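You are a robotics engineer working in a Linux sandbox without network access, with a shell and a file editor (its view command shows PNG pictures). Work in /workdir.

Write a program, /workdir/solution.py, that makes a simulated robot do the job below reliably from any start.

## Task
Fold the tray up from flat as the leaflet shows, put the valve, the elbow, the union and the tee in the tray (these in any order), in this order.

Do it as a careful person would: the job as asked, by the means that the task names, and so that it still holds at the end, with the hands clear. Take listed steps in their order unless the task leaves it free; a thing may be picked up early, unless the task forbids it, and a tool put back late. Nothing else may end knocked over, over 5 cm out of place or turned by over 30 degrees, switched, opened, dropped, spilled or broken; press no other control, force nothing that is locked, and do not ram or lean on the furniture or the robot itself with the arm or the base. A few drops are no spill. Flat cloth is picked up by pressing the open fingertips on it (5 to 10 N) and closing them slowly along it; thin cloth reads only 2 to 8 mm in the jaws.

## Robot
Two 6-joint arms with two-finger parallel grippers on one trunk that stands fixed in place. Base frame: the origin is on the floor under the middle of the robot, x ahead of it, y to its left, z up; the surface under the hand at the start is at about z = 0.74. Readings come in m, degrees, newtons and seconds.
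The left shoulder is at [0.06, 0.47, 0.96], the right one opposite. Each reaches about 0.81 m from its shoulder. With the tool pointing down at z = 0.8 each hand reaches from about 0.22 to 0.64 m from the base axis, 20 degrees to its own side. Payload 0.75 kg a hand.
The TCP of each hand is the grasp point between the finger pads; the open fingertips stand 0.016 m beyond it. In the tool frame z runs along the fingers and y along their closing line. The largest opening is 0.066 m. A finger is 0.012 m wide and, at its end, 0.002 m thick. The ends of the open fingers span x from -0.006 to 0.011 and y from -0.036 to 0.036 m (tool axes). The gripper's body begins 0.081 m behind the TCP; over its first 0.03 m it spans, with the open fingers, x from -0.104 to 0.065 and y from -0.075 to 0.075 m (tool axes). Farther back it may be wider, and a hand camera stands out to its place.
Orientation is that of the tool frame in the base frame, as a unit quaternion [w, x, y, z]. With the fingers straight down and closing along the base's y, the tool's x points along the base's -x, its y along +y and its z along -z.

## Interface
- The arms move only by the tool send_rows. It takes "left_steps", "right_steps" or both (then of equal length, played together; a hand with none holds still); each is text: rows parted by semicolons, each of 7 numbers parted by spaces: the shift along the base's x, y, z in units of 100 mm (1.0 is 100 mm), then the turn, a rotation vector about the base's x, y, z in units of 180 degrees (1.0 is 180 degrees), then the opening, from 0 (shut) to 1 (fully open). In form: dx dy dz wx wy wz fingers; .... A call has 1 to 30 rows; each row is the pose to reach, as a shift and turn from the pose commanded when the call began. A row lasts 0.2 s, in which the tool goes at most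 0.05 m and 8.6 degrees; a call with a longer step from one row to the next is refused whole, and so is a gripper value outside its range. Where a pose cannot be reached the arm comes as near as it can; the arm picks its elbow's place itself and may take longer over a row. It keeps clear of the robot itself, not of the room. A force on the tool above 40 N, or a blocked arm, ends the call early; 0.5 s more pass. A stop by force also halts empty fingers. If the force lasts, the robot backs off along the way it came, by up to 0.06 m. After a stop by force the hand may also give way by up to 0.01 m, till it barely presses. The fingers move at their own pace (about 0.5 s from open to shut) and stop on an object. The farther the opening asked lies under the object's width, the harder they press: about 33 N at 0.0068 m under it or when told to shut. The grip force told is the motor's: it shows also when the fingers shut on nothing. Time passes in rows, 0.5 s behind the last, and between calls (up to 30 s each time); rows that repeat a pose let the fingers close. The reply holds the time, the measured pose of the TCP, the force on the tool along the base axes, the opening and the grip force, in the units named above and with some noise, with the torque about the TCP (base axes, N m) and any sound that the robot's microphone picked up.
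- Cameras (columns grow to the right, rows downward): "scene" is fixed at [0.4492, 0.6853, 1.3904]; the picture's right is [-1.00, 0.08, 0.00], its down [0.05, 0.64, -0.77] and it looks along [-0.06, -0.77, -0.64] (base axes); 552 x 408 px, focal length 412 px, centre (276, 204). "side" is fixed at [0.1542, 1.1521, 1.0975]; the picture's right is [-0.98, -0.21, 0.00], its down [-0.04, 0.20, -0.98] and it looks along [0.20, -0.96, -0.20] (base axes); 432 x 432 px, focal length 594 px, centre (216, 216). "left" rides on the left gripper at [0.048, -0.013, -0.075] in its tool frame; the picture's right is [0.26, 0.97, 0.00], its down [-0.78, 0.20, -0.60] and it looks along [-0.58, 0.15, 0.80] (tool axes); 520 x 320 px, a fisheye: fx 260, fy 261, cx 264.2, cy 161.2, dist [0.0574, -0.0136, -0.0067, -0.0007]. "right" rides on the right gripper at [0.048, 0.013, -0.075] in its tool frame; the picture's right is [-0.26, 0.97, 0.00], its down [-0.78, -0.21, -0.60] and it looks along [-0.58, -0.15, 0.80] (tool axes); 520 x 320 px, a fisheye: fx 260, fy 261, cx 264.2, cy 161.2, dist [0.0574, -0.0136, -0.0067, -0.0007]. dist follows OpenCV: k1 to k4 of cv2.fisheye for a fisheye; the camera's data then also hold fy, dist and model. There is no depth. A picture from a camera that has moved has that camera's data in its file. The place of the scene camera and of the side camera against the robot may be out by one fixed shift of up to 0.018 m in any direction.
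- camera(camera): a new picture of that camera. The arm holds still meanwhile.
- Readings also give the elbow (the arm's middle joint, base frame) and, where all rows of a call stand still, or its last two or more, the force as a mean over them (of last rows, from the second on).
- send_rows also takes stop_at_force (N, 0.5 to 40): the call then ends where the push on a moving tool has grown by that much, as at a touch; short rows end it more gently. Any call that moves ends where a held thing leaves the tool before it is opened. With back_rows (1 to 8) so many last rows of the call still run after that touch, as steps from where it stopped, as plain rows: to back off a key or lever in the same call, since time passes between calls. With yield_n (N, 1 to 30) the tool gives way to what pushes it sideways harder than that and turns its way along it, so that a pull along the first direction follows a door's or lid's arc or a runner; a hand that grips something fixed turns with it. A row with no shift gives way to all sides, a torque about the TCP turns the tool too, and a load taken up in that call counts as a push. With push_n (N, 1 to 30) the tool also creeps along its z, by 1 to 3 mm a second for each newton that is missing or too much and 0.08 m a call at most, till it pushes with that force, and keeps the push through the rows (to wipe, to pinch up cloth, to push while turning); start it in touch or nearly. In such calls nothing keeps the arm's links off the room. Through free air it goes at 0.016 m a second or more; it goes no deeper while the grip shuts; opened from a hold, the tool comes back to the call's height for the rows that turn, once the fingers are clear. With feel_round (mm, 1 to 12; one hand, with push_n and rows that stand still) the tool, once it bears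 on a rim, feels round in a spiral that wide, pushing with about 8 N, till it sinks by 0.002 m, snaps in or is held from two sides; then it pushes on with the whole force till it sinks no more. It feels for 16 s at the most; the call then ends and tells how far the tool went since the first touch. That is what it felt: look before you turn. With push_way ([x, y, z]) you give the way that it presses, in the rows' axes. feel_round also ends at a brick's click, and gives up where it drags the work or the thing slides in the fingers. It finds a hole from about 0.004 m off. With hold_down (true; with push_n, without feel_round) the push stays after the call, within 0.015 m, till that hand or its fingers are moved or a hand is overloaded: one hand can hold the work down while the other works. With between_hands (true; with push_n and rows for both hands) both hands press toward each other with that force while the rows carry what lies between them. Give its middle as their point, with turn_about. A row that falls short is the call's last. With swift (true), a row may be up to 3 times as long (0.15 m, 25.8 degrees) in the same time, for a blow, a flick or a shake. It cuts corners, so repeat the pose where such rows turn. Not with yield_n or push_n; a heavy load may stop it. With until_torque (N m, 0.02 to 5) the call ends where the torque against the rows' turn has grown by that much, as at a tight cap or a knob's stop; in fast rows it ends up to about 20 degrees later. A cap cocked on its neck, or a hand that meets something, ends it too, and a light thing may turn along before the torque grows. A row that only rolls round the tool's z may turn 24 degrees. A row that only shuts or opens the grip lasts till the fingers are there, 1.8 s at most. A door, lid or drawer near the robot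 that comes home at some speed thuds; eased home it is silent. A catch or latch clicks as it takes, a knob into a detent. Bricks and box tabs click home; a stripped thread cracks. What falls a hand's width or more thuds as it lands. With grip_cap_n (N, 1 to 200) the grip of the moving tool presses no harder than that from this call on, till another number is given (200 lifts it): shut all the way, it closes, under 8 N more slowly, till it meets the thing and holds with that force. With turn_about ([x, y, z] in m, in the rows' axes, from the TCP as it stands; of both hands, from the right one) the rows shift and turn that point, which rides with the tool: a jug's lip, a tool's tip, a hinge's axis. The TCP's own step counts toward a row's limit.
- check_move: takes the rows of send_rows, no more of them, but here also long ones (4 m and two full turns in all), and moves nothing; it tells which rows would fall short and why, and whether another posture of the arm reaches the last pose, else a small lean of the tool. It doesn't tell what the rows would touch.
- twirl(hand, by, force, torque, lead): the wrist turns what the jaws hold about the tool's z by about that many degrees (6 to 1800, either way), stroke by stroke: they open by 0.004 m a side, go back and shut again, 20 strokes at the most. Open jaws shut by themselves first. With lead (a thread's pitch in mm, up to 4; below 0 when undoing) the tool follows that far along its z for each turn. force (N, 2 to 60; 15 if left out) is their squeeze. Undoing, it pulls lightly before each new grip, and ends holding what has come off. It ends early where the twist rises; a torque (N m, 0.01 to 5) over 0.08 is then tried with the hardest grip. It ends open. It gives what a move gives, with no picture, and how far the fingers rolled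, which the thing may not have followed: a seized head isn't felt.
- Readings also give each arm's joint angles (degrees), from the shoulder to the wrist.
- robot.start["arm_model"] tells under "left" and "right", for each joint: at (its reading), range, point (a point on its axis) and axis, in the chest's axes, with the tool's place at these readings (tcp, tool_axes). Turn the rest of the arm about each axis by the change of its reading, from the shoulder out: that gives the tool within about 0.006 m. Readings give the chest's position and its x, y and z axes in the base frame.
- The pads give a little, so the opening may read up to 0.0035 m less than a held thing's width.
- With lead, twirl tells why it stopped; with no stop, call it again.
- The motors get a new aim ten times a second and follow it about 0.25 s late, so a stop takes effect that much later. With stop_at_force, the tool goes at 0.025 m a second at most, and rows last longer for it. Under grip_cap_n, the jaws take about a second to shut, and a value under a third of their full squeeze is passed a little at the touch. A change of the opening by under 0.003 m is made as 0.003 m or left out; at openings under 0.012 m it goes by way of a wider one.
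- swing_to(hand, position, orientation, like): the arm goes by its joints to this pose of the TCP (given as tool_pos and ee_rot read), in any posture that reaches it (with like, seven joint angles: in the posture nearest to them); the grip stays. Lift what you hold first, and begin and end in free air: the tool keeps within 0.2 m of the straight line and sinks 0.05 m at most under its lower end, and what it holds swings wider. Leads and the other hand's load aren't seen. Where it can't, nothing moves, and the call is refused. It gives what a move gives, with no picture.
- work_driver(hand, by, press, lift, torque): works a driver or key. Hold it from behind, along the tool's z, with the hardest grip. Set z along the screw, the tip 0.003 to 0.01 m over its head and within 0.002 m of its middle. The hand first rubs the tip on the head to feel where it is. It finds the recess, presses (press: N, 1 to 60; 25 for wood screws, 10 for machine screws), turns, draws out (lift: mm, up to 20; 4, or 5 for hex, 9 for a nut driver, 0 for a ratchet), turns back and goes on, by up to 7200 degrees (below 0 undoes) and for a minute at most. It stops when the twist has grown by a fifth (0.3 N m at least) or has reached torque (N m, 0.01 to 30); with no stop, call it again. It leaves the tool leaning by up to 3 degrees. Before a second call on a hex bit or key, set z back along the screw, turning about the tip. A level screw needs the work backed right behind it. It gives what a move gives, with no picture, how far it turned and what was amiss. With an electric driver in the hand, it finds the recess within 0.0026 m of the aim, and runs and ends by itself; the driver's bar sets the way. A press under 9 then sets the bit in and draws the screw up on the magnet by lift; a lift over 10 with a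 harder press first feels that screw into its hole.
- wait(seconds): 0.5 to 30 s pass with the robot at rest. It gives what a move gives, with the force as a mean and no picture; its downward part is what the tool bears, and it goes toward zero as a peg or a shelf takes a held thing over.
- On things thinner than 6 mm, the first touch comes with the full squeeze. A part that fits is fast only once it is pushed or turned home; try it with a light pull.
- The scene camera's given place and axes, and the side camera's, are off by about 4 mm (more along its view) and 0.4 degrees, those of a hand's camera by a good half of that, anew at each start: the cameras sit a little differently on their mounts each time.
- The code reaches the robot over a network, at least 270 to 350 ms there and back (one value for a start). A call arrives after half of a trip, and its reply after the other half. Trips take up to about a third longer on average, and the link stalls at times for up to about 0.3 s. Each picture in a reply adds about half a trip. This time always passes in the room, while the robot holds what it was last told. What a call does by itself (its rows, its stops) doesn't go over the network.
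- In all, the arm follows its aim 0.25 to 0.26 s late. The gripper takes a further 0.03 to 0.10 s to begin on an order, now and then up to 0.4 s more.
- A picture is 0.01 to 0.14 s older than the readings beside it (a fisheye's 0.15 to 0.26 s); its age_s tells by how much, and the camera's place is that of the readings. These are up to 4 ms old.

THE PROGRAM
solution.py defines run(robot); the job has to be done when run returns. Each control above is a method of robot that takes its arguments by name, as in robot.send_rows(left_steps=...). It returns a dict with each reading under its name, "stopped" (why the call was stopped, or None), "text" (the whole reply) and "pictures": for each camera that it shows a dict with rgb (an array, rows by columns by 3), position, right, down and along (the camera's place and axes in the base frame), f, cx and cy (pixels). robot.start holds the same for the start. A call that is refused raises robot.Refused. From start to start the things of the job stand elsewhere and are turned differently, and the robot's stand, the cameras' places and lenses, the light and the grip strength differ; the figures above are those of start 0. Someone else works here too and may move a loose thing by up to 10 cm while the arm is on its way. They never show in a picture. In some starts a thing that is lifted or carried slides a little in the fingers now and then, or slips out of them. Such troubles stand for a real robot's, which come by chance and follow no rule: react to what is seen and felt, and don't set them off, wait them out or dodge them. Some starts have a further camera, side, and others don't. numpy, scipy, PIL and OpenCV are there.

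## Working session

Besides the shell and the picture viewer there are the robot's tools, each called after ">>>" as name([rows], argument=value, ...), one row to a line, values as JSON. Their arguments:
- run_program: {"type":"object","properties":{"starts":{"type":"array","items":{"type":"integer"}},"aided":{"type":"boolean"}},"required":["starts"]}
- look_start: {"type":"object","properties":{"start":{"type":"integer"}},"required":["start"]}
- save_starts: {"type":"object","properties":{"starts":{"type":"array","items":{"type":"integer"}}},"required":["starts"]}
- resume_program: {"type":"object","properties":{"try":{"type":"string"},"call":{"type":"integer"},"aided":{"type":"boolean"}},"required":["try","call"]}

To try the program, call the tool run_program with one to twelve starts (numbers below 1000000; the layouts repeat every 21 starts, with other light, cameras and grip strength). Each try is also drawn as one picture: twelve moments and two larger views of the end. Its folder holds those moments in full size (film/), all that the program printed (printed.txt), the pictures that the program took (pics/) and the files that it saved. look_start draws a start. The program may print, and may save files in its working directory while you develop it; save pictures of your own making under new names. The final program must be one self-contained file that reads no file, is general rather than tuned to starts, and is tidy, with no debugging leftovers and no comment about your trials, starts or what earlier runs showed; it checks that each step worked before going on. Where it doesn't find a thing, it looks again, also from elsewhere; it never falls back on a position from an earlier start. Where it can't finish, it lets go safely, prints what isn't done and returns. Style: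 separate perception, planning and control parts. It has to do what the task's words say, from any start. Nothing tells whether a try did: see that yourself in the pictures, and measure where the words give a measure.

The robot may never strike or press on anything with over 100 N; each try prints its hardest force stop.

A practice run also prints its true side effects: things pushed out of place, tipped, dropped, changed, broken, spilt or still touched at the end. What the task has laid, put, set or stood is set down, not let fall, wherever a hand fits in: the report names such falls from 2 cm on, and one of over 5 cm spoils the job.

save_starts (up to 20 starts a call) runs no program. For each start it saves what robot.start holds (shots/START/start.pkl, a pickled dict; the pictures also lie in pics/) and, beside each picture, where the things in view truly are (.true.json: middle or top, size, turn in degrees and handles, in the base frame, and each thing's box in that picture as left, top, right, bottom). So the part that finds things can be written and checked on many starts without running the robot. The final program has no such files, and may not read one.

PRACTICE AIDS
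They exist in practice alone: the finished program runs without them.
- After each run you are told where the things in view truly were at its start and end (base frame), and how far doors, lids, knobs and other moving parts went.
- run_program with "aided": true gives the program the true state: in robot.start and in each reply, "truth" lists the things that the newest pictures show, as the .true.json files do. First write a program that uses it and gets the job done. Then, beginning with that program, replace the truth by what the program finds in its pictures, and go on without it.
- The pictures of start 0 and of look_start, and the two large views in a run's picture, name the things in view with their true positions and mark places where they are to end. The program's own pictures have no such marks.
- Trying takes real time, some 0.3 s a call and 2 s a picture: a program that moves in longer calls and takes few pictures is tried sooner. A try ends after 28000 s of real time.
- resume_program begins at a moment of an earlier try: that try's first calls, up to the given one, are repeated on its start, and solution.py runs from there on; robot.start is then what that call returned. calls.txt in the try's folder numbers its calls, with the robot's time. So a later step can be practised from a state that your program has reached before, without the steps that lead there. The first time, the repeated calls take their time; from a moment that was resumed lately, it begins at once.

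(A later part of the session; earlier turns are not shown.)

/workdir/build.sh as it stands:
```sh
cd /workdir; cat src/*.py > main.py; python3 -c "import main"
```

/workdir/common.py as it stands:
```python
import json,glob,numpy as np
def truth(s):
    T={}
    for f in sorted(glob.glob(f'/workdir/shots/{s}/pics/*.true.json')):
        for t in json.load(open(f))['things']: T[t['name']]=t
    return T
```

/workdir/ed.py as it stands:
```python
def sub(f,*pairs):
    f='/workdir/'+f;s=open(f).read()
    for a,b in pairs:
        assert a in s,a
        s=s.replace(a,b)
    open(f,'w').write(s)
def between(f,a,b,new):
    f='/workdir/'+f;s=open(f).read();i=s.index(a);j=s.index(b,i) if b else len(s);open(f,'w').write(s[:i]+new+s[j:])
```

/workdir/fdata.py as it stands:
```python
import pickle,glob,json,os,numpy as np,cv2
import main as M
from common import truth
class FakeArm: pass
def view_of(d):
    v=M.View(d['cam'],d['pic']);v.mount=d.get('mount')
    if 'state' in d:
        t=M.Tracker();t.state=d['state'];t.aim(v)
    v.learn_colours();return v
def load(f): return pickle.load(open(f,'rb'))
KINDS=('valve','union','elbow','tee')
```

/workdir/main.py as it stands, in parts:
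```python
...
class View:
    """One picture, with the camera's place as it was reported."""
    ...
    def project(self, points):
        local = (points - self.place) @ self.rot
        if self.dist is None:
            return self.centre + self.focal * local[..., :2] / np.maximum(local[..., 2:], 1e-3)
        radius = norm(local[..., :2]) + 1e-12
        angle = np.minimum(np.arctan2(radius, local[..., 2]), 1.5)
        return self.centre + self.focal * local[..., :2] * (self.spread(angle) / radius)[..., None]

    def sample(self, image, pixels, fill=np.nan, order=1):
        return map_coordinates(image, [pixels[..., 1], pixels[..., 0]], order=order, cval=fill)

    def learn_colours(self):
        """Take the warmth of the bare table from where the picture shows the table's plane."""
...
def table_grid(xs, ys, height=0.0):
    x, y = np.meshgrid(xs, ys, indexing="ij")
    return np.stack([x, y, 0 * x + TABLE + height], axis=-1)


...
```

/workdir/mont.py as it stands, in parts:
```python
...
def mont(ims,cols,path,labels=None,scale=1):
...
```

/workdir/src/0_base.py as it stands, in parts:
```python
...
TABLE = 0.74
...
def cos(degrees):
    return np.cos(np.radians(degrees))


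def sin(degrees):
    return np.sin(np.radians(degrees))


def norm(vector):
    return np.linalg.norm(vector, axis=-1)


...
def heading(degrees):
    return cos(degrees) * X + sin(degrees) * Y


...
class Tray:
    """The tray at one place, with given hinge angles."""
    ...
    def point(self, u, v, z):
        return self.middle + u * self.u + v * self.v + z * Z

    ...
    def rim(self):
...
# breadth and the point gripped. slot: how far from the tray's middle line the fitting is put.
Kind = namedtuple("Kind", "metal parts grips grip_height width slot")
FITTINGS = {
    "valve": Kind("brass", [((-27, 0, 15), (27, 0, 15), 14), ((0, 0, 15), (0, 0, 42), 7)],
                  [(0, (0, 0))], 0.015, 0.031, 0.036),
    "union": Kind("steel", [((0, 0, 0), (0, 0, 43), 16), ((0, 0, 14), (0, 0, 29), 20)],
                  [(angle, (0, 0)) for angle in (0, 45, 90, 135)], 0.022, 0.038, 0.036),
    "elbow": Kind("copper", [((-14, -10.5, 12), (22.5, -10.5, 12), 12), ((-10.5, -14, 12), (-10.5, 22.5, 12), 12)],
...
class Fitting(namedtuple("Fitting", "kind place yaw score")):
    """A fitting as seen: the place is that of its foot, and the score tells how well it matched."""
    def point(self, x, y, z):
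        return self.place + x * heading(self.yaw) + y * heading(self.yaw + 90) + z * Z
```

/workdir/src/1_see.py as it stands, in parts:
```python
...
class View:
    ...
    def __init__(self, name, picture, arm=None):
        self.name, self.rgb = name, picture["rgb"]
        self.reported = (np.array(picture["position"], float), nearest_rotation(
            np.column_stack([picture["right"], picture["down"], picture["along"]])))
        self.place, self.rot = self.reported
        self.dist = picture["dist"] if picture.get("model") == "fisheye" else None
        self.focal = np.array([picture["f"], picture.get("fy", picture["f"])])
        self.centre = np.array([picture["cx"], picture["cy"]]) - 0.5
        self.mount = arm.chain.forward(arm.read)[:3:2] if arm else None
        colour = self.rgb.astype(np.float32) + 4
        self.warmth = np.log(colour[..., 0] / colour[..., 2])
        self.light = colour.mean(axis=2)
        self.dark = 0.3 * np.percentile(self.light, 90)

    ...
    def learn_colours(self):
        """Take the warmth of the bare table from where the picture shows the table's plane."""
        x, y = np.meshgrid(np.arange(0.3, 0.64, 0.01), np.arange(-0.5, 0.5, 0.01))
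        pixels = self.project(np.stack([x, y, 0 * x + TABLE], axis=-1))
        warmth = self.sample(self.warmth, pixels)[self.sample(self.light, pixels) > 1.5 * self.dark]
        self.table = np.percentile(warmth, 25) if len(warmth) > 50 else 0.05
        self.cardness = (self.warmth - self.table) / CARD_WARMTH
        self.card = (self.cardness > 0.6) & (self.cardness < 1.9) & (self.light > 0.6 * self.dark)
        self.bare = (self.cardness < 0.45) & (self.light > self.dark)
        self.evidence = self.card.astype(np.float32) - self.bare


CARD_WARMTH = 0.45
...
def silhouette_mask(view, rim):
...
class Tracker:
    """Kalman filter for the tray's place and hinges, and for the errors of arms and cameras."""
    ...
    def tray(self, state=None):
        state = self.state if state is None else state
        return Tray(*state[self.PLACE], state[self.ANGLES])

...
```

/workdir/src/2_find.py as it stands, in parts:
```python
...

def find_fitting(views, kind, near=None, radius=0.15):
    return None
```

View /tmp/a.png

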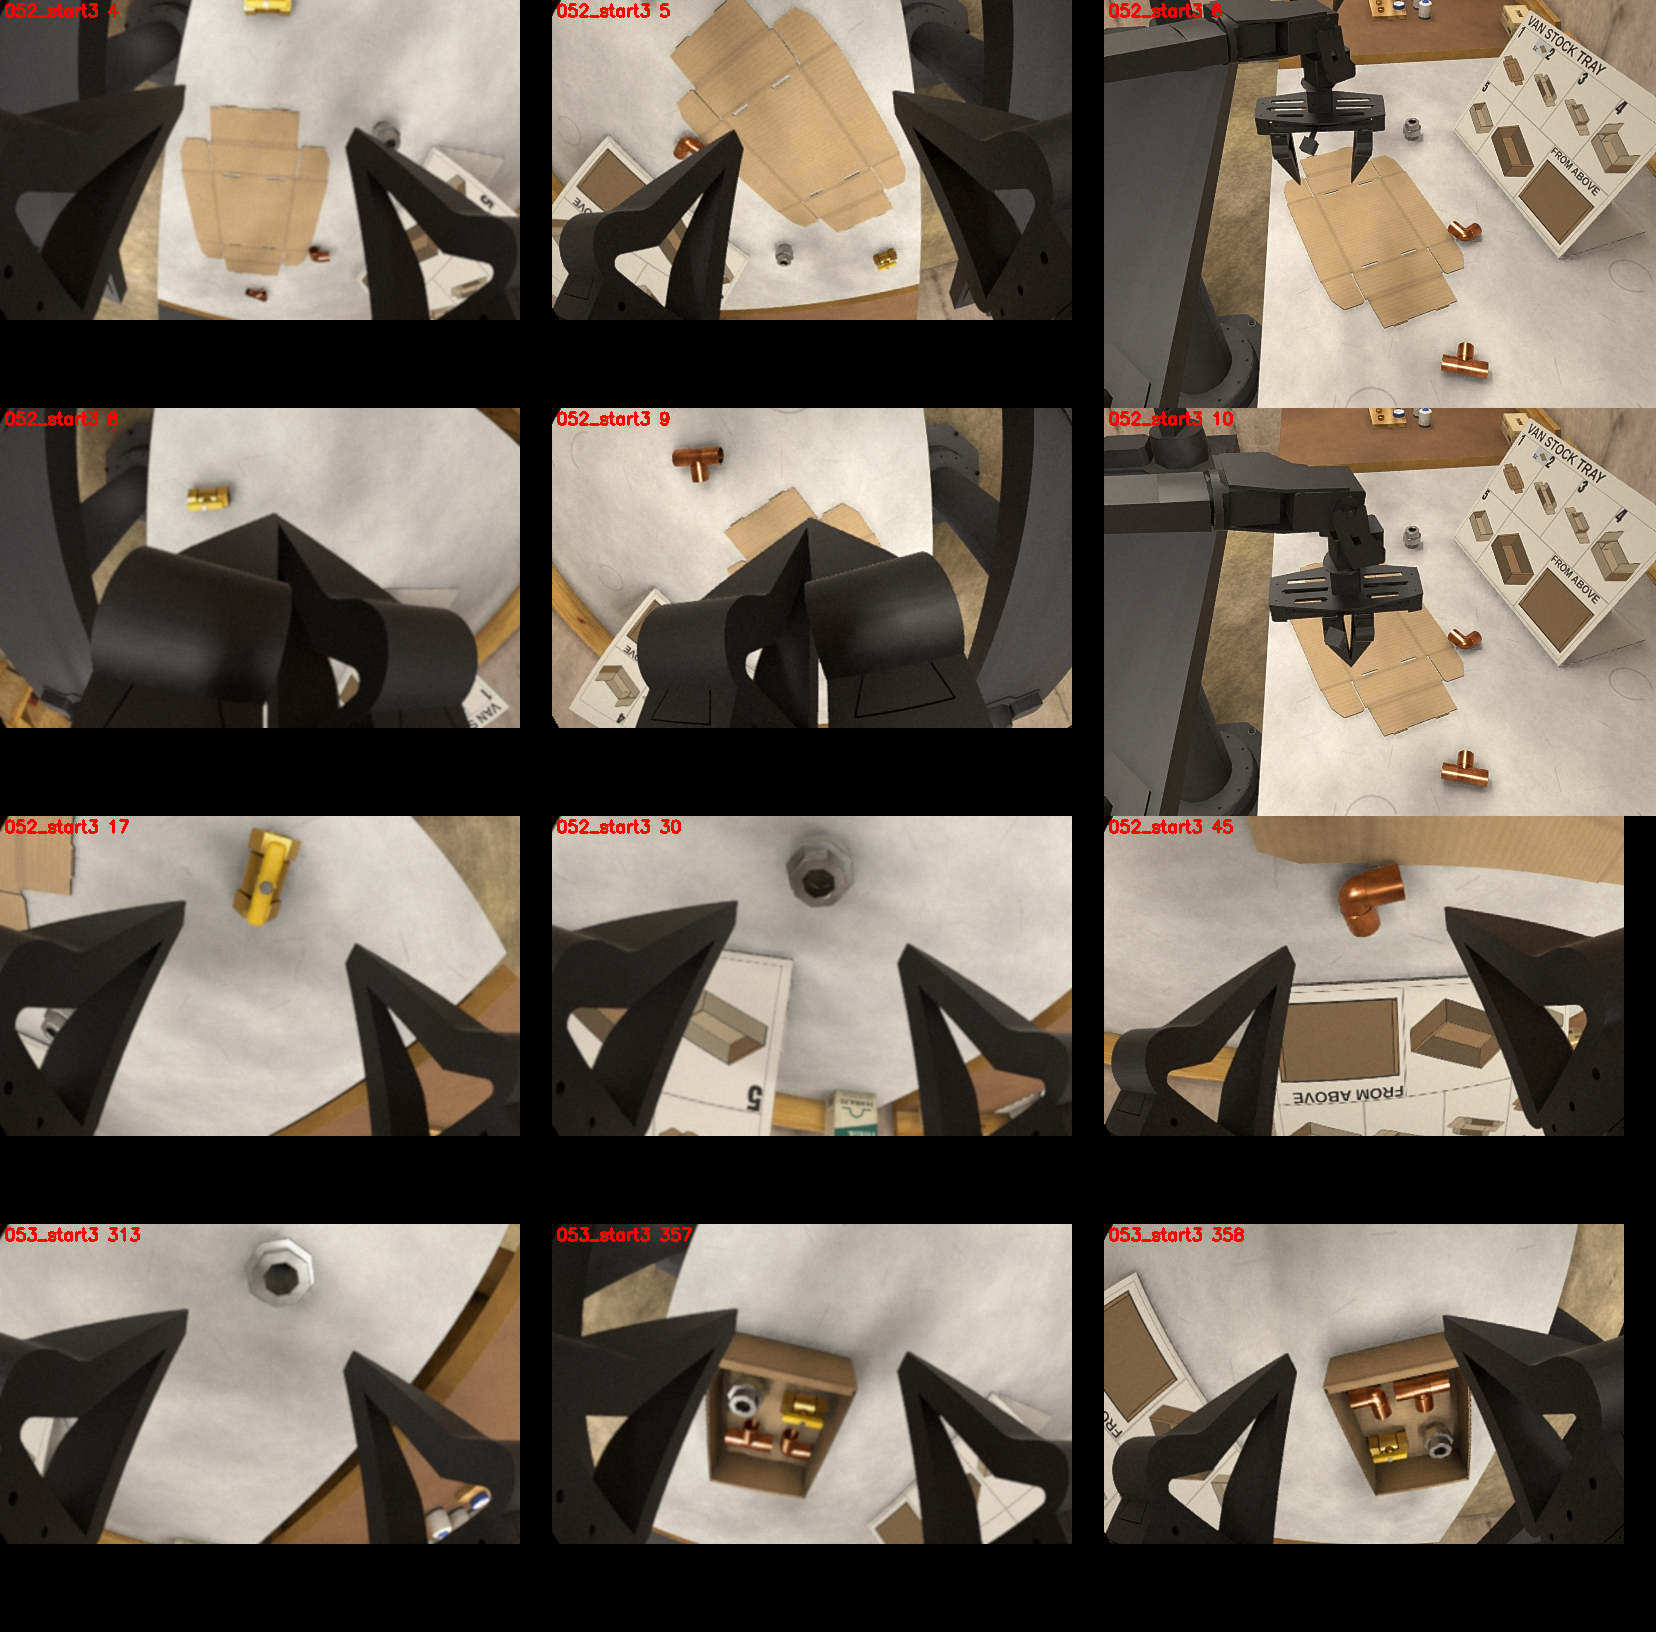

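```bash
cd /workdir; cat >> fdata.py <<'E'
def shot_views(s):
    st=pickle.load(open(f'/workdir/shots/{s}/start.pkl','rb'));out=[]
    for c in ('scene','left','right'):
        v=M.View(c,st['pictures'][c]);v.learn_colours();v.tag=f's{s}{c[0]}';v.truth=truth(s)
        v.seen=[t['name'] for t in json.load(open(f'/workdir/shots/{s}/pics/000_{c}.true.json'))['things']];out.append(v)
    return out
def run_views(pat,lo=0,hi=9999):
    out=[]
    for r in sorted(glob.glob(f'/workdir/runs/{pat}')):
        for f in sorted(glob.glob(r+'/st/pic*.pkl'),key=lambda f:int(f.split('pic')[-1][:-4])):
            n=int(f.split('pic')[-1][:-4])
            if lo<=n<=hi:
                d=load(f);v=view_of(d);v.tag=f"{os.path.basename(r).replace('_start','/')}:{n}";v.truth=d['truth'];v.seen=d['seen'];v.n=n;out.append(v)
    return out
def plan(v,c,h,half=0.05,res=0.001):
    a=np.arange(-half,half,res);px=v.project(M.table_grid(c[0]+a,c[1]+a,h)).astype(np.float32)
    return cv2.remap(v.rgb,px[...,0],px[...,1],cv2.INTER_LINEAR)
E
cat > /tmp/m2.py <<'E'
import sys;sys.path.insert(0,'/workdir')
from fdata import *;from mont import mont
V=[v for s in range(41) for v in shot_views(s)]+run_views('052*',0,50)+run_views('053*',290,400)
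ims=[];L=[]
for v in V:
    if 'union' in v.seen:
        ims.append(plan(v,v.truth['union']['centre'],0.043,0.06,0.0011));L.append(v.tag[-7:])
print(len(ims));mont(ims,14,'/tmp/a.png',L)
E
python3 /tmp/m2.py
```

```text
167
```

View /tmp/a.png

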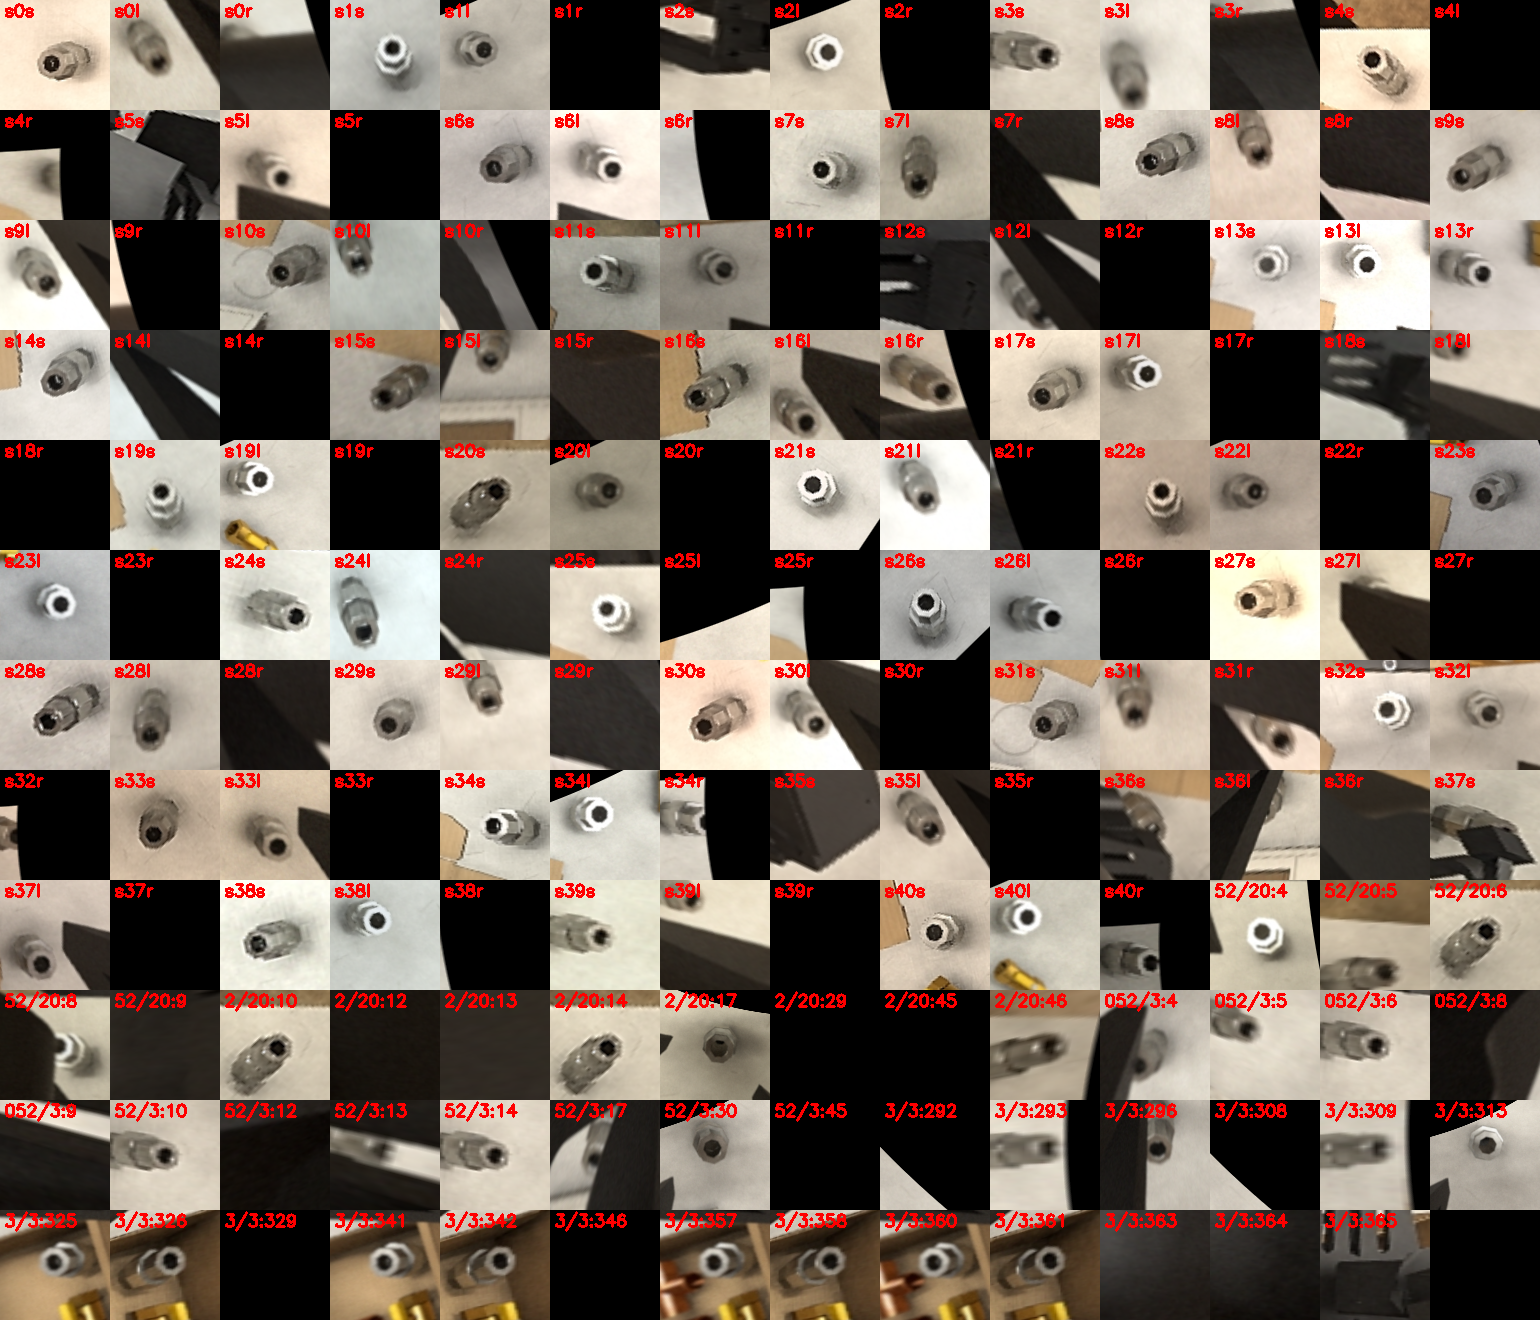

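```bash
cd /workdir; cat > /tmp/m3.py <<'E'
import sys;sys.path.insert(0,'/workdir')
from fdata import *;from mont import mont
V=[v for s in range(41) for v in shot_views(s)[:2]]+run_views('052*',0,50)+run_views('053*',290,400)
H={k:np.zeros((240,320)) for k in ('valve','tee','tray')}
for v in V:
    c=np.log(v.rgb.astype(np.float32)+4);a=c[...,0]-c[...,1];b=c[...,1]-c[...,2]
    px=v.project(M.table_grid(np.arange(.3,.64,.01),np.arange(-.5,.5,.01)))
    ok=v.sample(v.bare.astype(np.float32),px,0)>0.9
    if ok.sum()<50: continue
    ta,tb=np.median(v.sample(a,px)[ok]),np.median(v.sample(b,px)[ok])
    for k in H:
        if k not in v.seen: continue
        t=v.truth[k];r=np.arange(-.04,.04,.001) if k!='tray' else np.arange(-.08,.08,.002)
        if k=='tray' and getattr(v,'n',0)>300: continue
        px=v.project(M.table_grid(t['centre'][0]+r,t['centre'][1]+r,0.012))
        ok=v.sample(v.light,px,0)>0.6*v.dark
        A=v.sample(a,px)[ok]-ta;B=v.sample(b,px)[ok]-tb
        H[k]+=np.histogram2d(A,B,[np.linspace(-.1,1.1,241),np.linspace(-.1,2.3,321)])[0]
ims=[]
for k in H:
    im=cv2.applyColorMap(np.uint8(np.clip(np.log1p(H[k])*45,0,255)),cv2.COLORMAP_JET)[...,::-1].copy()
    for x in np.arange(0,2.3,.2): cv2.line(im,(int((x+.1)/2.4*320),0),(int((x+.1)/2.4*320),240),(128,128,128))
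    for y in np.arange(0,1.1,.2): cv2.line(im,(0,int((y+.1)/1.2*240)),(320,int((y+.1)/1.2*240)),(128,128,128))
    ims.append(im)
mont(ims,3,'/tmp/a.png',list(H),1.5)
E
python3 /tmp/m3.py
```

```text
(no output)
```

View /tmp/a.png

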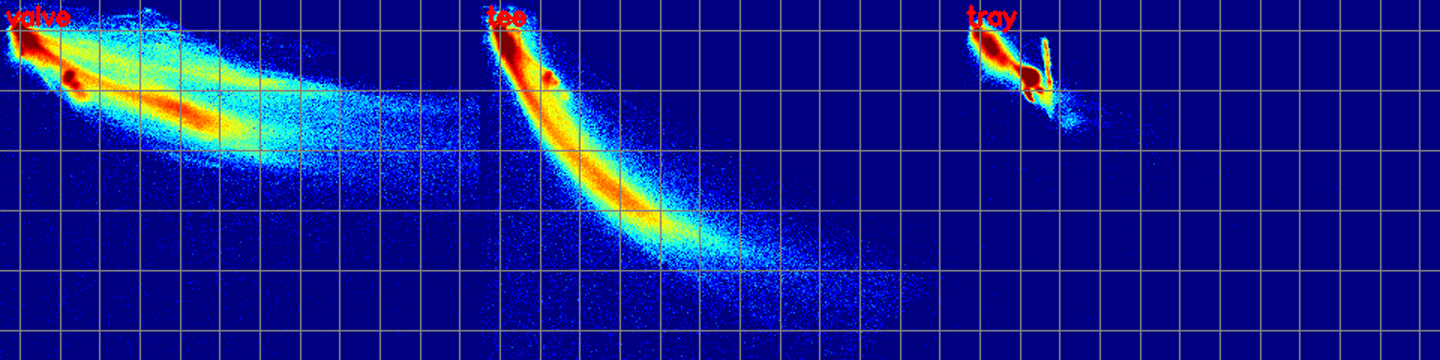

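```bash
cd /workdir; python3 - <<'E'
from ed import *
s=open('src/2_find.py').read()
i=s.index('def find_fitting(')
s=s[:i]+'''CELL = 0.002
LEAST_SCORE = 0.4


def plan_view(view, image, xs, ys, height, fill=0.0):
    """An image as it would look from straight above, if all that it shows were at one height."""
    return view.sample(image.astype(np.float32), view.project(table_grid(xs, ys, height)), fill)


def disc(radius):
    return cv2.getStructuringElement(cv2.MORPH_ELLIPSE, (2 * round(radius / CELL) + 1,) * 2)


def plan_shape(view, fitting, height, size):
    """The fitting's silhouette in a plan view that is centred on it."""
    mask, angles = np.zeros((2 * size + 1,) * 2, np.uint8), np.arange(0, 360, 30)[:, None]
    for first, second, radius in FITTINGS[fitting.kind].parts:
        ends = np.array([fitting.point(*np.array(end) / 1000) for end in (first, second)])
        across = np.linalg.svd(ends[1:] - ends[:1])[2][1:] * radius / 1000
        rays = (ends[:, None] + cos(angles) * across[0] + sin(angles) * across[1]).reshape(-1, 3) - view.place
        points = view.place + rays * (TABLE + height - view.place[2]) / rays[:, 2:]
        cells = (points - fitting.place)[:, 1::-1] / CELL + size
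        cv2.fillConvexPoly(mask, cv2.convexHull(np.int32(cells * 8)), 1, shift=3)
    return mask


def match_shape(view, kind, spot, reach):
    """The place and turn near a spot at which a fitting's shape covers its metal's colour best."""
    height, size, metal = FITTINGS[kind].grip_height, 35, view.metal[FITTINGS[kind].metal]
    offsets = CELL * np.arange(-size - reach, size + reach + 1)
    own, other = (plan_view(view, mask, spot[0] + offsets, spot[1] + offsets, height) for mask in (metal, view.lit & ~metal))
    own = cv2.morphologyEx(own, cv2.MORPH_CLOSE, disc(0.002))
    picture, matches = np.dstack([own - other * (1 - own), own]), []
    for yaw in range(0, 360, 5):
        shape = plan_shape(view, Fitting(kind, spot, yaw, 0), height, size)
        border = cv2.dilate(shape, disc(0.012)) - cv2.dilate(shape, disc(0.002))
        scores = cv2.matchTemplate(picture, np.float32(np.dstack([shape, -1.0 * border]) / shape.sum()), cv2.TM_CCORR)
        best = np.unravel_index(scores.argmax(), scores.shape)
        matches.append(Fitting(kind, spot + CELL * (np.r_[best, reach] - reach), yaw, scores[best]))
    return max(matches, key=lambda fitting: fitting.score)


def peaks(scores, least, xs, ys):
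    """The spots on the table at which a map of scores has a summit."""
    summits = (scores > least) & (scores == cv2.dilate(scores, disc(0.03)))
    cells = np.int32(cv2.connectedComponentsWithStats(np.uint8(summits))[3][1:])
    return [(np.array([xs[row], ys[column], TABLE]), scores[row, column]) for column, row in cells]


def coloured_fittings(view, metal, xs, ys):
    """Fittings of brass or copper: patches of their colour that have their shape."""
    own = plan_view(view, view.metal[metal], xs, ys, 0.015)
    patches = cv2.GaussianBlur(own, (0, 0), 0.01 / CELL) - cv2.GaussianBlur(own, (0, 0), 0.03 / CELL)
    kinds = [kind for kind in FITTINGS if FITTINGS[kind].metal == metal]
    for spot, _ in peaks(patches, 0.3, xs, ys):
        rough = max((match_shape(view, kind, spot, 10) for kind in kinds), key=lambda fitting: fitting.score)
        if rough.score > 0.7 * LEAST_SCORE:
            yield match_shape(view, rough.kind, rough.place, 3)


def around(image, radius, count=12):
    """For each cell, the values at points on a circle about it."""
    return np.array([np.roll(image, np.int32(np.round(heading(angle)[:2] * radius / CELL)), axis=(0, 1))
                     for angle in np.arange(count) * 360 / count])


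def standing_unions(view, xs, ys):
    """The union shows its dark bore in a ring of plain steel."""
    light = cv2.GaussianBlur(np.log(plan_view(view, view.light, xs, ys, 0.043, 4)), (0, 0), 0.7)
    grey = plan_view(view, view.cardness < 0.6, xs, ys, 0.043)
    ring = np.sort(np.maximum(around(light, 0.011), around(light, 0.014)), axis=0)[1]
    bore = np.sort(around(light, 0.004), axis=0)[-3]
    contrast = cv2.GaussianBlur(ring - bore, (0, 0), 1.0) * (around(grey, 0.013).mean(axis=0) > 0.7)
    for spot, score in peaks(contrast, 0.15, xs, ys):
        yield Fitting("union", spot, 0, score)


def fittings_in(view):
    """All that looks like a fitting in one view."""
    xs, ys = np.arange(0.15, 0.82, CELL), np.arange(-0.68, 0.68, CELL)
    return [*coloured_fittings(view, "brass", xs, ys), *coloured_fittings(view, "copper", xs, ys), *standing_unions(view, xs, ys)]


def find_fitting(views, kind, near=None, radius=0.15):
    return None
'''
open('src/2_find.py','w').write(s)
sub('src/1_see.py',("""        self.light = colour.mean(axis=2)
""","""        self.redness = np.log(colour[..., 0] / colour[..., 1])
        self.light = colour.mean(axis=2)
"""),
('''        warmth = self.sample(self.warmth, pixels)[self.sample(self.light, pixels) > 1.5 * self.dark]
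        self.table = np.percentile(warmth, 25) if len(warmth) > 50 else 0.05
        self.cardness = (self.warmth - self.table) / CARD_WARMTH
        self.card = (self.cardness > 0.6) & (self.cardness < 1.9) & (self.light > 0.6 * self.dark)
''','''        bright = self.sample(self.light, pixels) > 1.5 * self.dark
        warmth, red = (image - (np.percentile(self.sample(image, pixels)[bright], 25) if bright.sum() > 50 else 0.03)
                       for image in (self.warmth, self.redness))
        yellow, self.lit = warmth - red, self.light > 0.6 * self.dark
        self.metal = {"brass": (yellow > np.maximum(0.42, 0.22 + 1.3 * red)) & (self.light > 0.4 * self.dark),
                      "copper": (red > np.clip(0.12 + 0.55 * yellow, 0.22, 0.5)) & (self.light > 0.4 * self.dark)}
        self.cardness = warmth / CARD_WARMTH
        self.card = (self.cardness > 0.6) & (self.cardness < 1.9) & self.lit
'''),('Take the warmth of the bare table from where the picture shows the table\'s plane.','Sort the pixels by their colour against that of the bare table.'))
sub('src/0_base.py',("((0, 0, 15), (0, 0, 42), 7)]","((0, 0, 15), (0, 0, 42), 7),\n                            ((-22, 0, 42), (22, 0, 42), 5)]"))
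E
sh build.sh; cat > ft.py <<'E'
import sys,time
from fdata import *
from multiprocessing import Pool
SYM={'valve':180,'union':1,'elbow':360,'tee':360}
def one(v):
    t=time.time();F=M.fittings_in(v);out=[]
    for f in F:
        T=v.truth.get(f.kind);d=M.norm(f.place[:2]-T['centre'][:2]) if T else 9
        near=min((M.norm(f.place[:2]-v.truth[k]['centre'][:2]),k) for k in KINDS if k in v.truth)
        dist=M.norm(f.place-v.place);ok=near[1]==f.kind and d<0.02+0.08*dist
        dy=(f.yaw-T['yaw']+SYM[f.kind]/2)%SYM[f.kind]-SYM[f.kind]/2 if T else 0
        out.append(dict(tag=v.tag,f=f,ok=ok,d=d,dy=dy,dist=dist,near=near,crop=plan(v,f.place,0.043 if f.kind=='union' else 0.015,0.06,0.0012)))
    return out,time.time()-t
if __name__=='__main__':
    V=[v for s in range(41) for v in shot_views(s)]
    for p in sys.argv[1:]:V+=run_views(p)
    R=Pool(4).map(one,V);print(len(V),'views, time',np.mean([r[1] for r in R]))
    pickle.dump([o for r in R for o in r[0]],open('/tmp/ft.pkl','wb'))
    R=[o for r in R for o in r[0]]
    for k in KINDS:
        for ok in (1,0):
            s=[o['f'].score for o in R if o['f'].kind==k and o['ok']==ok];print(k,ok,np.histogram(s,[-9,.2,.3,.4,.5,.6,.7,.8,.9,1,9])[0])
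        print('  yaw err',np.histogram([abs(o['dy']) for o in R if o['f'].kind==k and o['ok'] and o['f'].score>.4],[0,5,10,20,40,181])[0])
E
nproc; python3 ft.py '052*' '053*'
```

```text
2
290 views, time 1.5901461436830717
valve 1 [ 0 10 21 53 33 15  7  7  0  0]
valve 0 [ 0  4 13  8  5  5  0  0  0  0]
  yaw err [89 14 11  1  0]
union 1 [ 6 15 15  7  8 13  6 11 15 37]
union 0 [53 47 17  5  5  4  2  2  1  0]
  yaw err [97  0  0  0  0]
elbow 1 [ 0  5 40 47 30 19  3  1  0  0]
elbow 0 [ 0  1 10 13 31 79 15  0  0  0]
  yaw err [42 36 21  0  1]
tee 1 [ 0  1  0 11 11 11 11  0  0  0]
tee 0 [0 0 2 3 1 0 0 0 0 0]
  yaw err [43  1  0  0  0]
```

```bash
cd /workdir; cat > /tmp/m4.py <<'E'
import sys;sys.path.insert(0,'/workdir')
from fdata import *;from mont import mont
V=[shot_views(s)[0] for s in (0,1,4,7,9)]+[v for v in run_views('052*3',0,50)+run_views('053*',290,400) if v.n in (9,17,45,296,329,346,357,358)]
ims=[]
for v in V:
  F=M.fittings_in(v)
  for f in F:
    if f.kind=='union' or M.norm(f.place-v.place)>1.1: continue
    h=M.FITTINGS[f.kind].grip_height;o=M.CELL*np.arange(-35,36);xs,ys=f.place[0]+o,f.place[1]+o
    rgb=np.uint8(np.dstack([M.plan_view(v,v.rgb[...,c],xs,ys,h) for c in range(3)]))
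    own=M.plan_view(v,v.metal[M.FITTINGS[f.kind].metal],xs,ys,h);sh=M.plan_shape(v,f,h,35)
    e=np.uint8(np.dstack([own,sh*.7,M.plan_view(v,~v.lit,xs,ys,h)])*255)
    im=cv2.resize(np.hstack([rgb,e]),None,fx=2,fy=2,interpolation=cv2.INTER_NEAREST);cv2.putText(im,f'{v.tag} {f.kind} {f.score:.2f}',(2,12),0,.45,(0,0,255),1);ims.append(im)
mont(ims[:40],5,'/tmp/a.png')
E
python3 /tmp/m4.py
```

```text
(no output)
```

View /tmp/a.png

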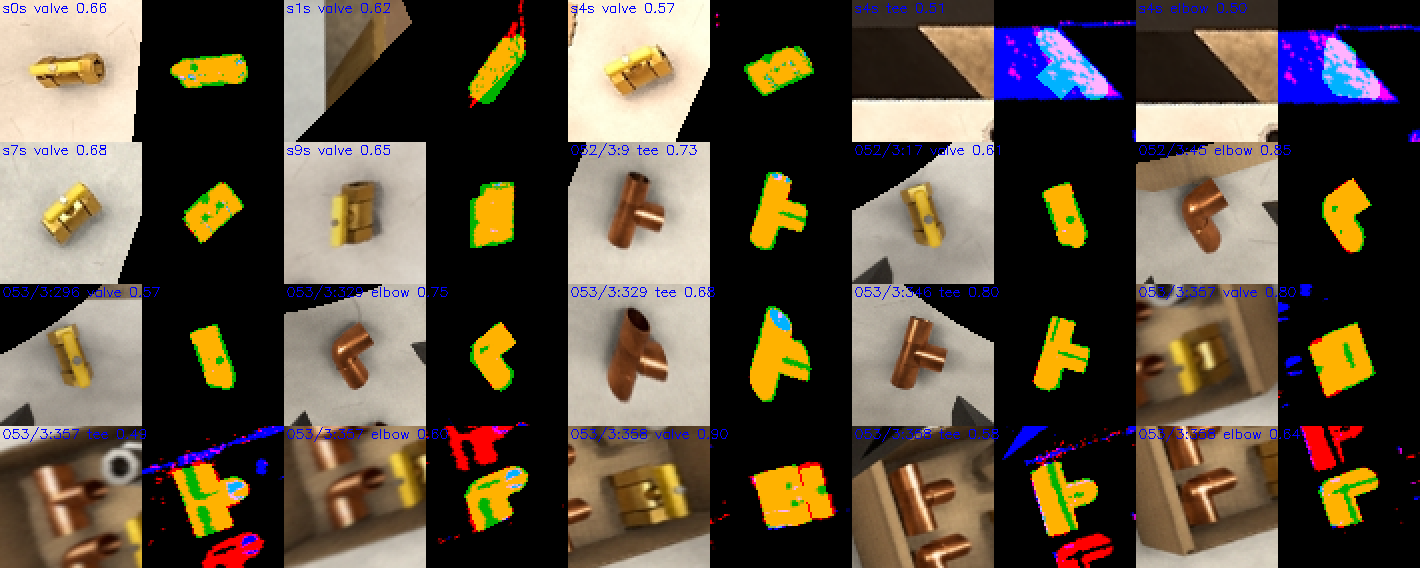

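```bash
cd /workdir; python3 - <<'E'
from ed import *
sub('src/2_find.py',("np.zeros((2 * size + 1,) * 2, np.uint8), np.arange","np.zeros((3 * (2 * size + 1),) * 2, np.uint8), np.arange"),
("cells = (points - fitting.place)[:, 1::-1] / CELL + size","cells = 3 * ((points - fitting.place)[:, 1::-1] / CELL + size) + 1"),
("""    return mask


def match""","""    return np.uint8(cv2.erode(mask, np.ones((3, 3)))[1::3, 1::3])


def match"""),("cv2.MORPH_CLOSE, disc(0.002)","cv2.MORPH_CLOSE, disc(0.004)"),("-1.0 * border","-1.5 * border"),("peaks(patches, 0.3,","peaks(patches, 0.2,"))
E
sh build.sh; sed -i 's/Pool(4)/Pool(2)/' ft.py; OMP_NUM_THREADS=1 python3 ft.py '052*' '053*'
cat > fshow.py <<'E'
import sys,pickle,numpy as np
from fdata import *;from mont import mont
R=pickle.load(open('/tmp/ft.pkl','rb'));R=[o for o in R if eval(sys.argv[1],{},dict(o,k=o['f'].kind,s=o['f'].score))]
R.sort(key=lambda o:-o['f'].score);print(len(R));out=[];last=[]
for o in R:
    key=(o['tag'].split(':')[0],o['f'].kind,tuple(np.round(o['f'].place[:2]/.04)))
    if key in last: continue
    last.append(key);im=o['crop'].copy()
    for t,y in ((o['tag'][-9:],10),('%s %.2f'%(o['f'].kind[:2],o['f'].score),84),('%.2f %.2f'%tuple(o['f'].place[:2]),96)): cv2.putText(im,t,(1,y),0,.38,(255,0,0) if y==10 else (0,120,255),1)
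    out.append(im)
print(len(out));mont(out[:105],15,'/tmp/a.png')
E
python3 fshow.py "not ok and s>0.3"
```

```text
290 views, time 0.9537137031555176
valve 1 [ 0  2 22  8 37 36 23 25  7  0]
valve 0 [ 0  7 22  9  2  3  1  0  0  0]
  yaw err [117  10   7   0   2]
union 1 [ 6 15 15  7  8 13  6 11 15 37]
union 0 [53 47 17  5  5  4  2  2  1  0]
  yaw err [97  0  0  0  0]
elbow 1 [ 0  0 16 30 36 23 19 28 15  0]
elbow 0 [ 0  1  9  3  7 51 40  0  0  0]
  yaw err [92 47 12  0  0]
tee 1 [ 0  0  1  4  5 12 18 24 22  0]
tee 0 [0 0 4 4 1 0 0 0 0 0]
  yaw err [83  2  0  0  0]
192
99
```

View /tmp/a.png

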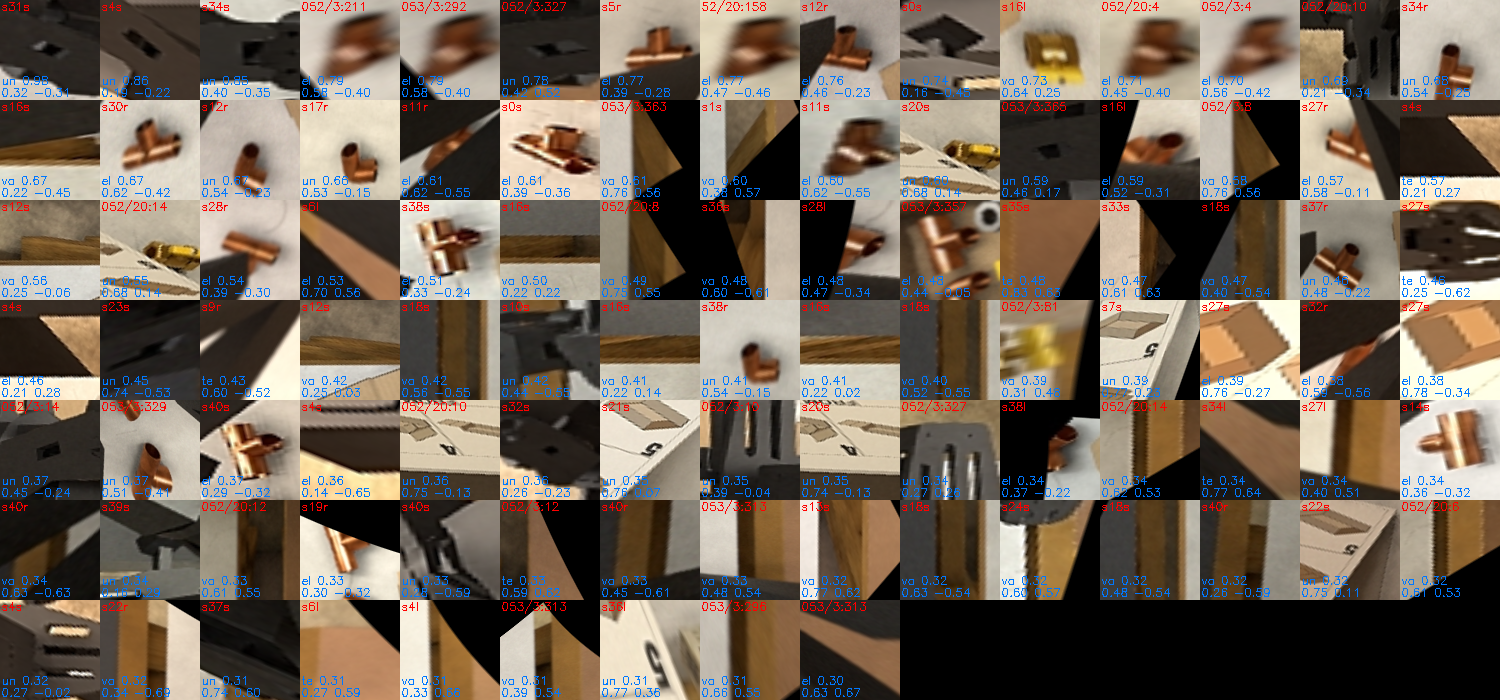

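```bash
cd /workdir; python3 - <<'E'
from ed import *
s=open('src/2_find.py').read()
i=s.index('CELL = 0.002')
s=s[:i]+'''CELL, PATCH = 0.002, 40
LEAST_SCORE = 0.25


def plan_view(view, image, xs, ys, height, fill=0.0):
    """An image as it would look from straight above, if all that it shows were at one height."""
    return view.sample(image.astype(np.float32), view.project(table_grid(xs, ys, height)), fill)


def plan_patch(view, image, fitting, size=PATCH):
    offsets = CELL * np.arange(-size, size + 1)
    return plan_view(view, image, fitting.place[0] + offsets, fitting.place[1] + offsets, FITTINGS[fitting.kind].grip_height)


def disc(radius):
    return cv2.getStructuringElement(cv2.MORPH_ELLIPSE, (2 * round(radius / CELL) + 1,) * 2)


def border(shape, inner, outer):
    return cv2.dilate(shape, disc(outer)) - cv2.dilate(shape, disc(inner))


def plan_shape(view, fitting):
    """The silhouette that the fitting would have in its patch of the plan view."""
    kind, angles = FITTINGS[fitting.kind], np.arange(0, 360, 30)[:, None]
    mask = np.zeros((3 * (2 * PATCH + 1),) * 2, np.uint8)
    for first, second, radius in kind.parts:
        ends = np.array([fitting.point(*np.array(end) / 1000) for end in (first, second)])
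        across = np.linalg.svd(ends[1:] - ends[:1])[2][1:] * radius / 1000
        rays = (ends[:, None] + cos(angles) * across[0] + sin(angles) * across[1]).reshape(-1, 3) - view.place
        points = view.place + rays * (TABLE + kind.grip_height - view.place[2]) / rays[:, 2:]
        cells = 3 * ((points - fitting.place)[:, 1::-1] / CELL + PATCH) + 1
        cv2.fillConvexPoly(mask, cv2.convexHull(np.int32(cells * 8)), 1, shift=3)
    return cv2.erode(mask, np.ones((3, 3)))[1::3, 1::3].copy()


def match_shape(view, guess, reach, yaws):
    """The place and turn near a guess at which a fitting's shape covers its metal's colour best."""
    metal = view.metal[FITTINGS[guess.kind].metal]
    own, other = (plan_patch(view, mask, guess, PATCH + reach) for mask in (metal, view.lit & ~metal))
    own = cv2.morphologyEx(own, cv2.MORPH_CLOSE, disc(0.004))
    picture, matches = np.dstack([own - other * (1 - own), own]), []
    for yaw in guess.yaw + yaws:
        shape = plan_shape(view, guess._replace(yaw=yaw))
        template = np.dstack([shape, -1.5 * border(shape, 0.002, 0.012)]) / shape.sum()
        scores = cv2.matchTemplate(picture, np.float32(template), cv2.TM_CCORR)
        best = np.unravel_index(scores.argmax(), scores.shape)
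        matches.append(Fitting(guess.kind, guess.place + CELL * (np.r_[best, reach] - reach), yaw, scores[best]))
    return max(matches, key=lambda fitting: fitting.score)


def summits(scores, least, xs, ys):
    """The spots on the table at which a map of scores peaks, each with its score."""
    tops = (scores > least) & (scores == cv2.dilate(scores, disc(0.03)))
    cells = np.int32(cv2.connectedComponentsWithStats(np.uint8(tops))[3][1:])
    return [(np.array([xs[row], ys[column], TABLE]), scores[row, column]) for column, row in cells]


def by_colour(view, kind, xs, ys):
    """Patches of a fitting's colour that have its shape."""
    own = plan_view(view, view.metal[FITTINGS[kind].metal], xs, ys, FITTINGS[kind].grip_height)
    patches = cv2.GaussianBlur(own, (0, 0), 0.01 / CELL) - cv2.GaussianBlur(own, (0, 0), 0.03 / CELL)
    for spot, _ in summits(patches, 0.2, xs, ys):
        rough = match_shape(view, Fitting(kind, spot, 0, 0), 10, np.arange(0, 1 if kind == "union" else 360, 12))
        if rough.score > LEAST_SCORE:
            yield match_shape(view, rough, 3, np.arange(-12, 13, 3))


def around(image, radius):
    """For each cell, the values at twelve points on a circle about it."""
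    return np.array([np.roll(image, np.int32(np.round(heading(angle)[:2] * radius / CELL)), axis=(0, 1))
                     for angle in range(0, 360, 30)])


def by_bore(view, xs, ys):
    """The standing union shows a dark bore in a ring of plain steel."""
    light = cv2.GaussianBlur(np.log(plan_view(view, view.light, xs, ys, UNION_HEIGHT, 4)), (0, 0), 0.7)
    grey = plan_view(view, view.cardness < 0.7, xs, ys, UNION_HEIGHT)
    ring = np.sort(np.maximum(around(light, 0.011), around(light, 0.014)), axis=0)[1]
    bore = np.sort(around(light, 0.004), axis=0)[-3]
    contrast = cv2.GaussianBlur(ring - bore, (0, 0), 1.0) * (around(grey, 0.013).mean(axis=0) > 0.7)
    for spot, score in summits(contrast, 0.15, xs, ys):
        union = Fitting("union", spot, 0, min(1.0, 0.35 + score))
        steel, coloured = (plan_patch(view, mask, union)[plan_shape(view, union) > 0].mean()
                           for mask in (view.metal["steel"], view.metal["brass"] | view.metal["copper"]))
        if steel > 0.3 and coloured < 0.1:
            yield union


def sightings(view, tray):
    """All in one view that looks like a fitting and stands on the table or the card, scored by how well it is seen."""
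    xs, ys = np.arange(0.15, 0.8, CELL), np.arange(-0.68, 0.68, CELL)
    found = list(by_bore(view, xs, ys))
    for kind in FITTINGS:
        found += [fitting._replace(score=fitting.score * (0.6 if kind == "union" else 1)) for fitting in by_colour(view, kind, xs, ys)]
    ground = view.bare & ~view.metal["steel"] | (cv2.dilate(silhouette_mask(view, tray.rim()), np.ones((15, 15))) > 0) & view.lit
    for fitting in found:
        share = plan_patch(view, ground, fitting)[border(plan_shape(view, fitting), 0.008, 0.024) > 0].mean()
        sight = view.place - fitting.place
        pixel = norm(sight) ** 2 / sight[2] / view.focal[0]
        score = fitting.score * np.clip((share - 0.4) / 0.35, 0, 1) - 60 * pixel
        if score > -0.1:
            yield fitting._replace(score=score)


def identify(found, known):
    """Add to the known fittings the best sighting of each of the others."""
    known = dict(known)
    for fitting in sorted(found, key=lambda fitting: -fitting.score):
        if fitting.kind not in known and all(norm(fitting.place - other.place) > 0.04 for other in known.values()):
            known[fitting.kind] = fitting
    return known


def find_fitting(views, kind, near=None, radius=0.15):
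    return None
'''
open('src/2_find.py','w').write(s)
sub('src/1_see.py',('''        self.metal = {"brass": (yellow > np.maximum(0.42, 0.22 + 1.3 * red)) & (self.light > 0.4 * self.dark),
                      "copper": (red > np.clip(0.12 + 0.55 * yellow, 0.22, 0.5)) & (self.light > 0.4 * self.dark)}
        self.cardness = warmth / CARD_WARMTH
''','''        self.cardness = warmth / CARD_WARMTH
        backdrop = cv2.medianBlur(np.uint8(self.light - 4), 131 if self.dist else 71) + 4.0
        metals = {"brass": yellow > np.maximum(0.42, 0.22 + 1.3 * red),
                  "copper": red > np.clip(0.12 + 0.55 * yellow, 0.22, 0.5),
                  "steel": (self.cardness < 0.7) & (np.abs(np.log(self.light / backdrop)) > 0.17)}
        self.metal = {name: mask & (self.light > 0.4 * self.dark) for name, mask in metals.items()}
'''),('picture["dist"] if','list(picture["dist"]) if'))
sub('src/0_base.py',('Kind = namedtuple','UNION_HEIGHT = 0.043\nKind = namedtuple'))
sub('ft.py',('F=M.fittings_in(v)','F=list(M.sightings(v,v.tray))'),('[-9,.2,.3,.4,.5,.6,.7,.8,.9,1,9]','[-9,0,.1,.2,.3,.4,.5,.6,.7,.8,9]'))
sub('fdata.py',("v.truth=truth(s)","v.truth=truth(s);t=v.truth['tray'];v.tray=M.Tray(*t['centre'][:2],t['yaw']-90)"),("v.truth=d['truth'];","v.truth=d['truth'];v.tray=M.Tracker().tray(d['state']) if d['state'][0]!=.42 else d['tray'];"))
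E
sh build.sh; OMP_NUM_THREADS=1 python3 ft.py '052*' '053*';python3 fshow.py "not ok and s>0.1 and (near[0]>0.04 or k=='union' or near[1]=='union')"
```

```text
290 views, time 0.7643749878324312
valve 1 [21  8  7  4  7  6 22 25 13  7]
valve 0 [4 0 2 0 1 0 1 0 0 0]
  yaw err [63  9  1  0  0]
union 1 [31 47 26 32 18  7  1  4 16 59]
union 0 [167  82  20   6   4   0   0   0   0   0]
  yaw err [87  0  0  0  0]
elbow 1 [18 22  6  4  6 14 12 15 16 13]
elbow 0 [11 38 40 25 15 11 25  9  0  0]
  yaw err [62  8  0  0  0]
tee 1 [27 47 26  7 12  9 13  4 17 18]
tee 0 [ 5 10 16 26  8  5  0  0  0  0]
  yaw err [59  2  0  0  0]
43
41
```

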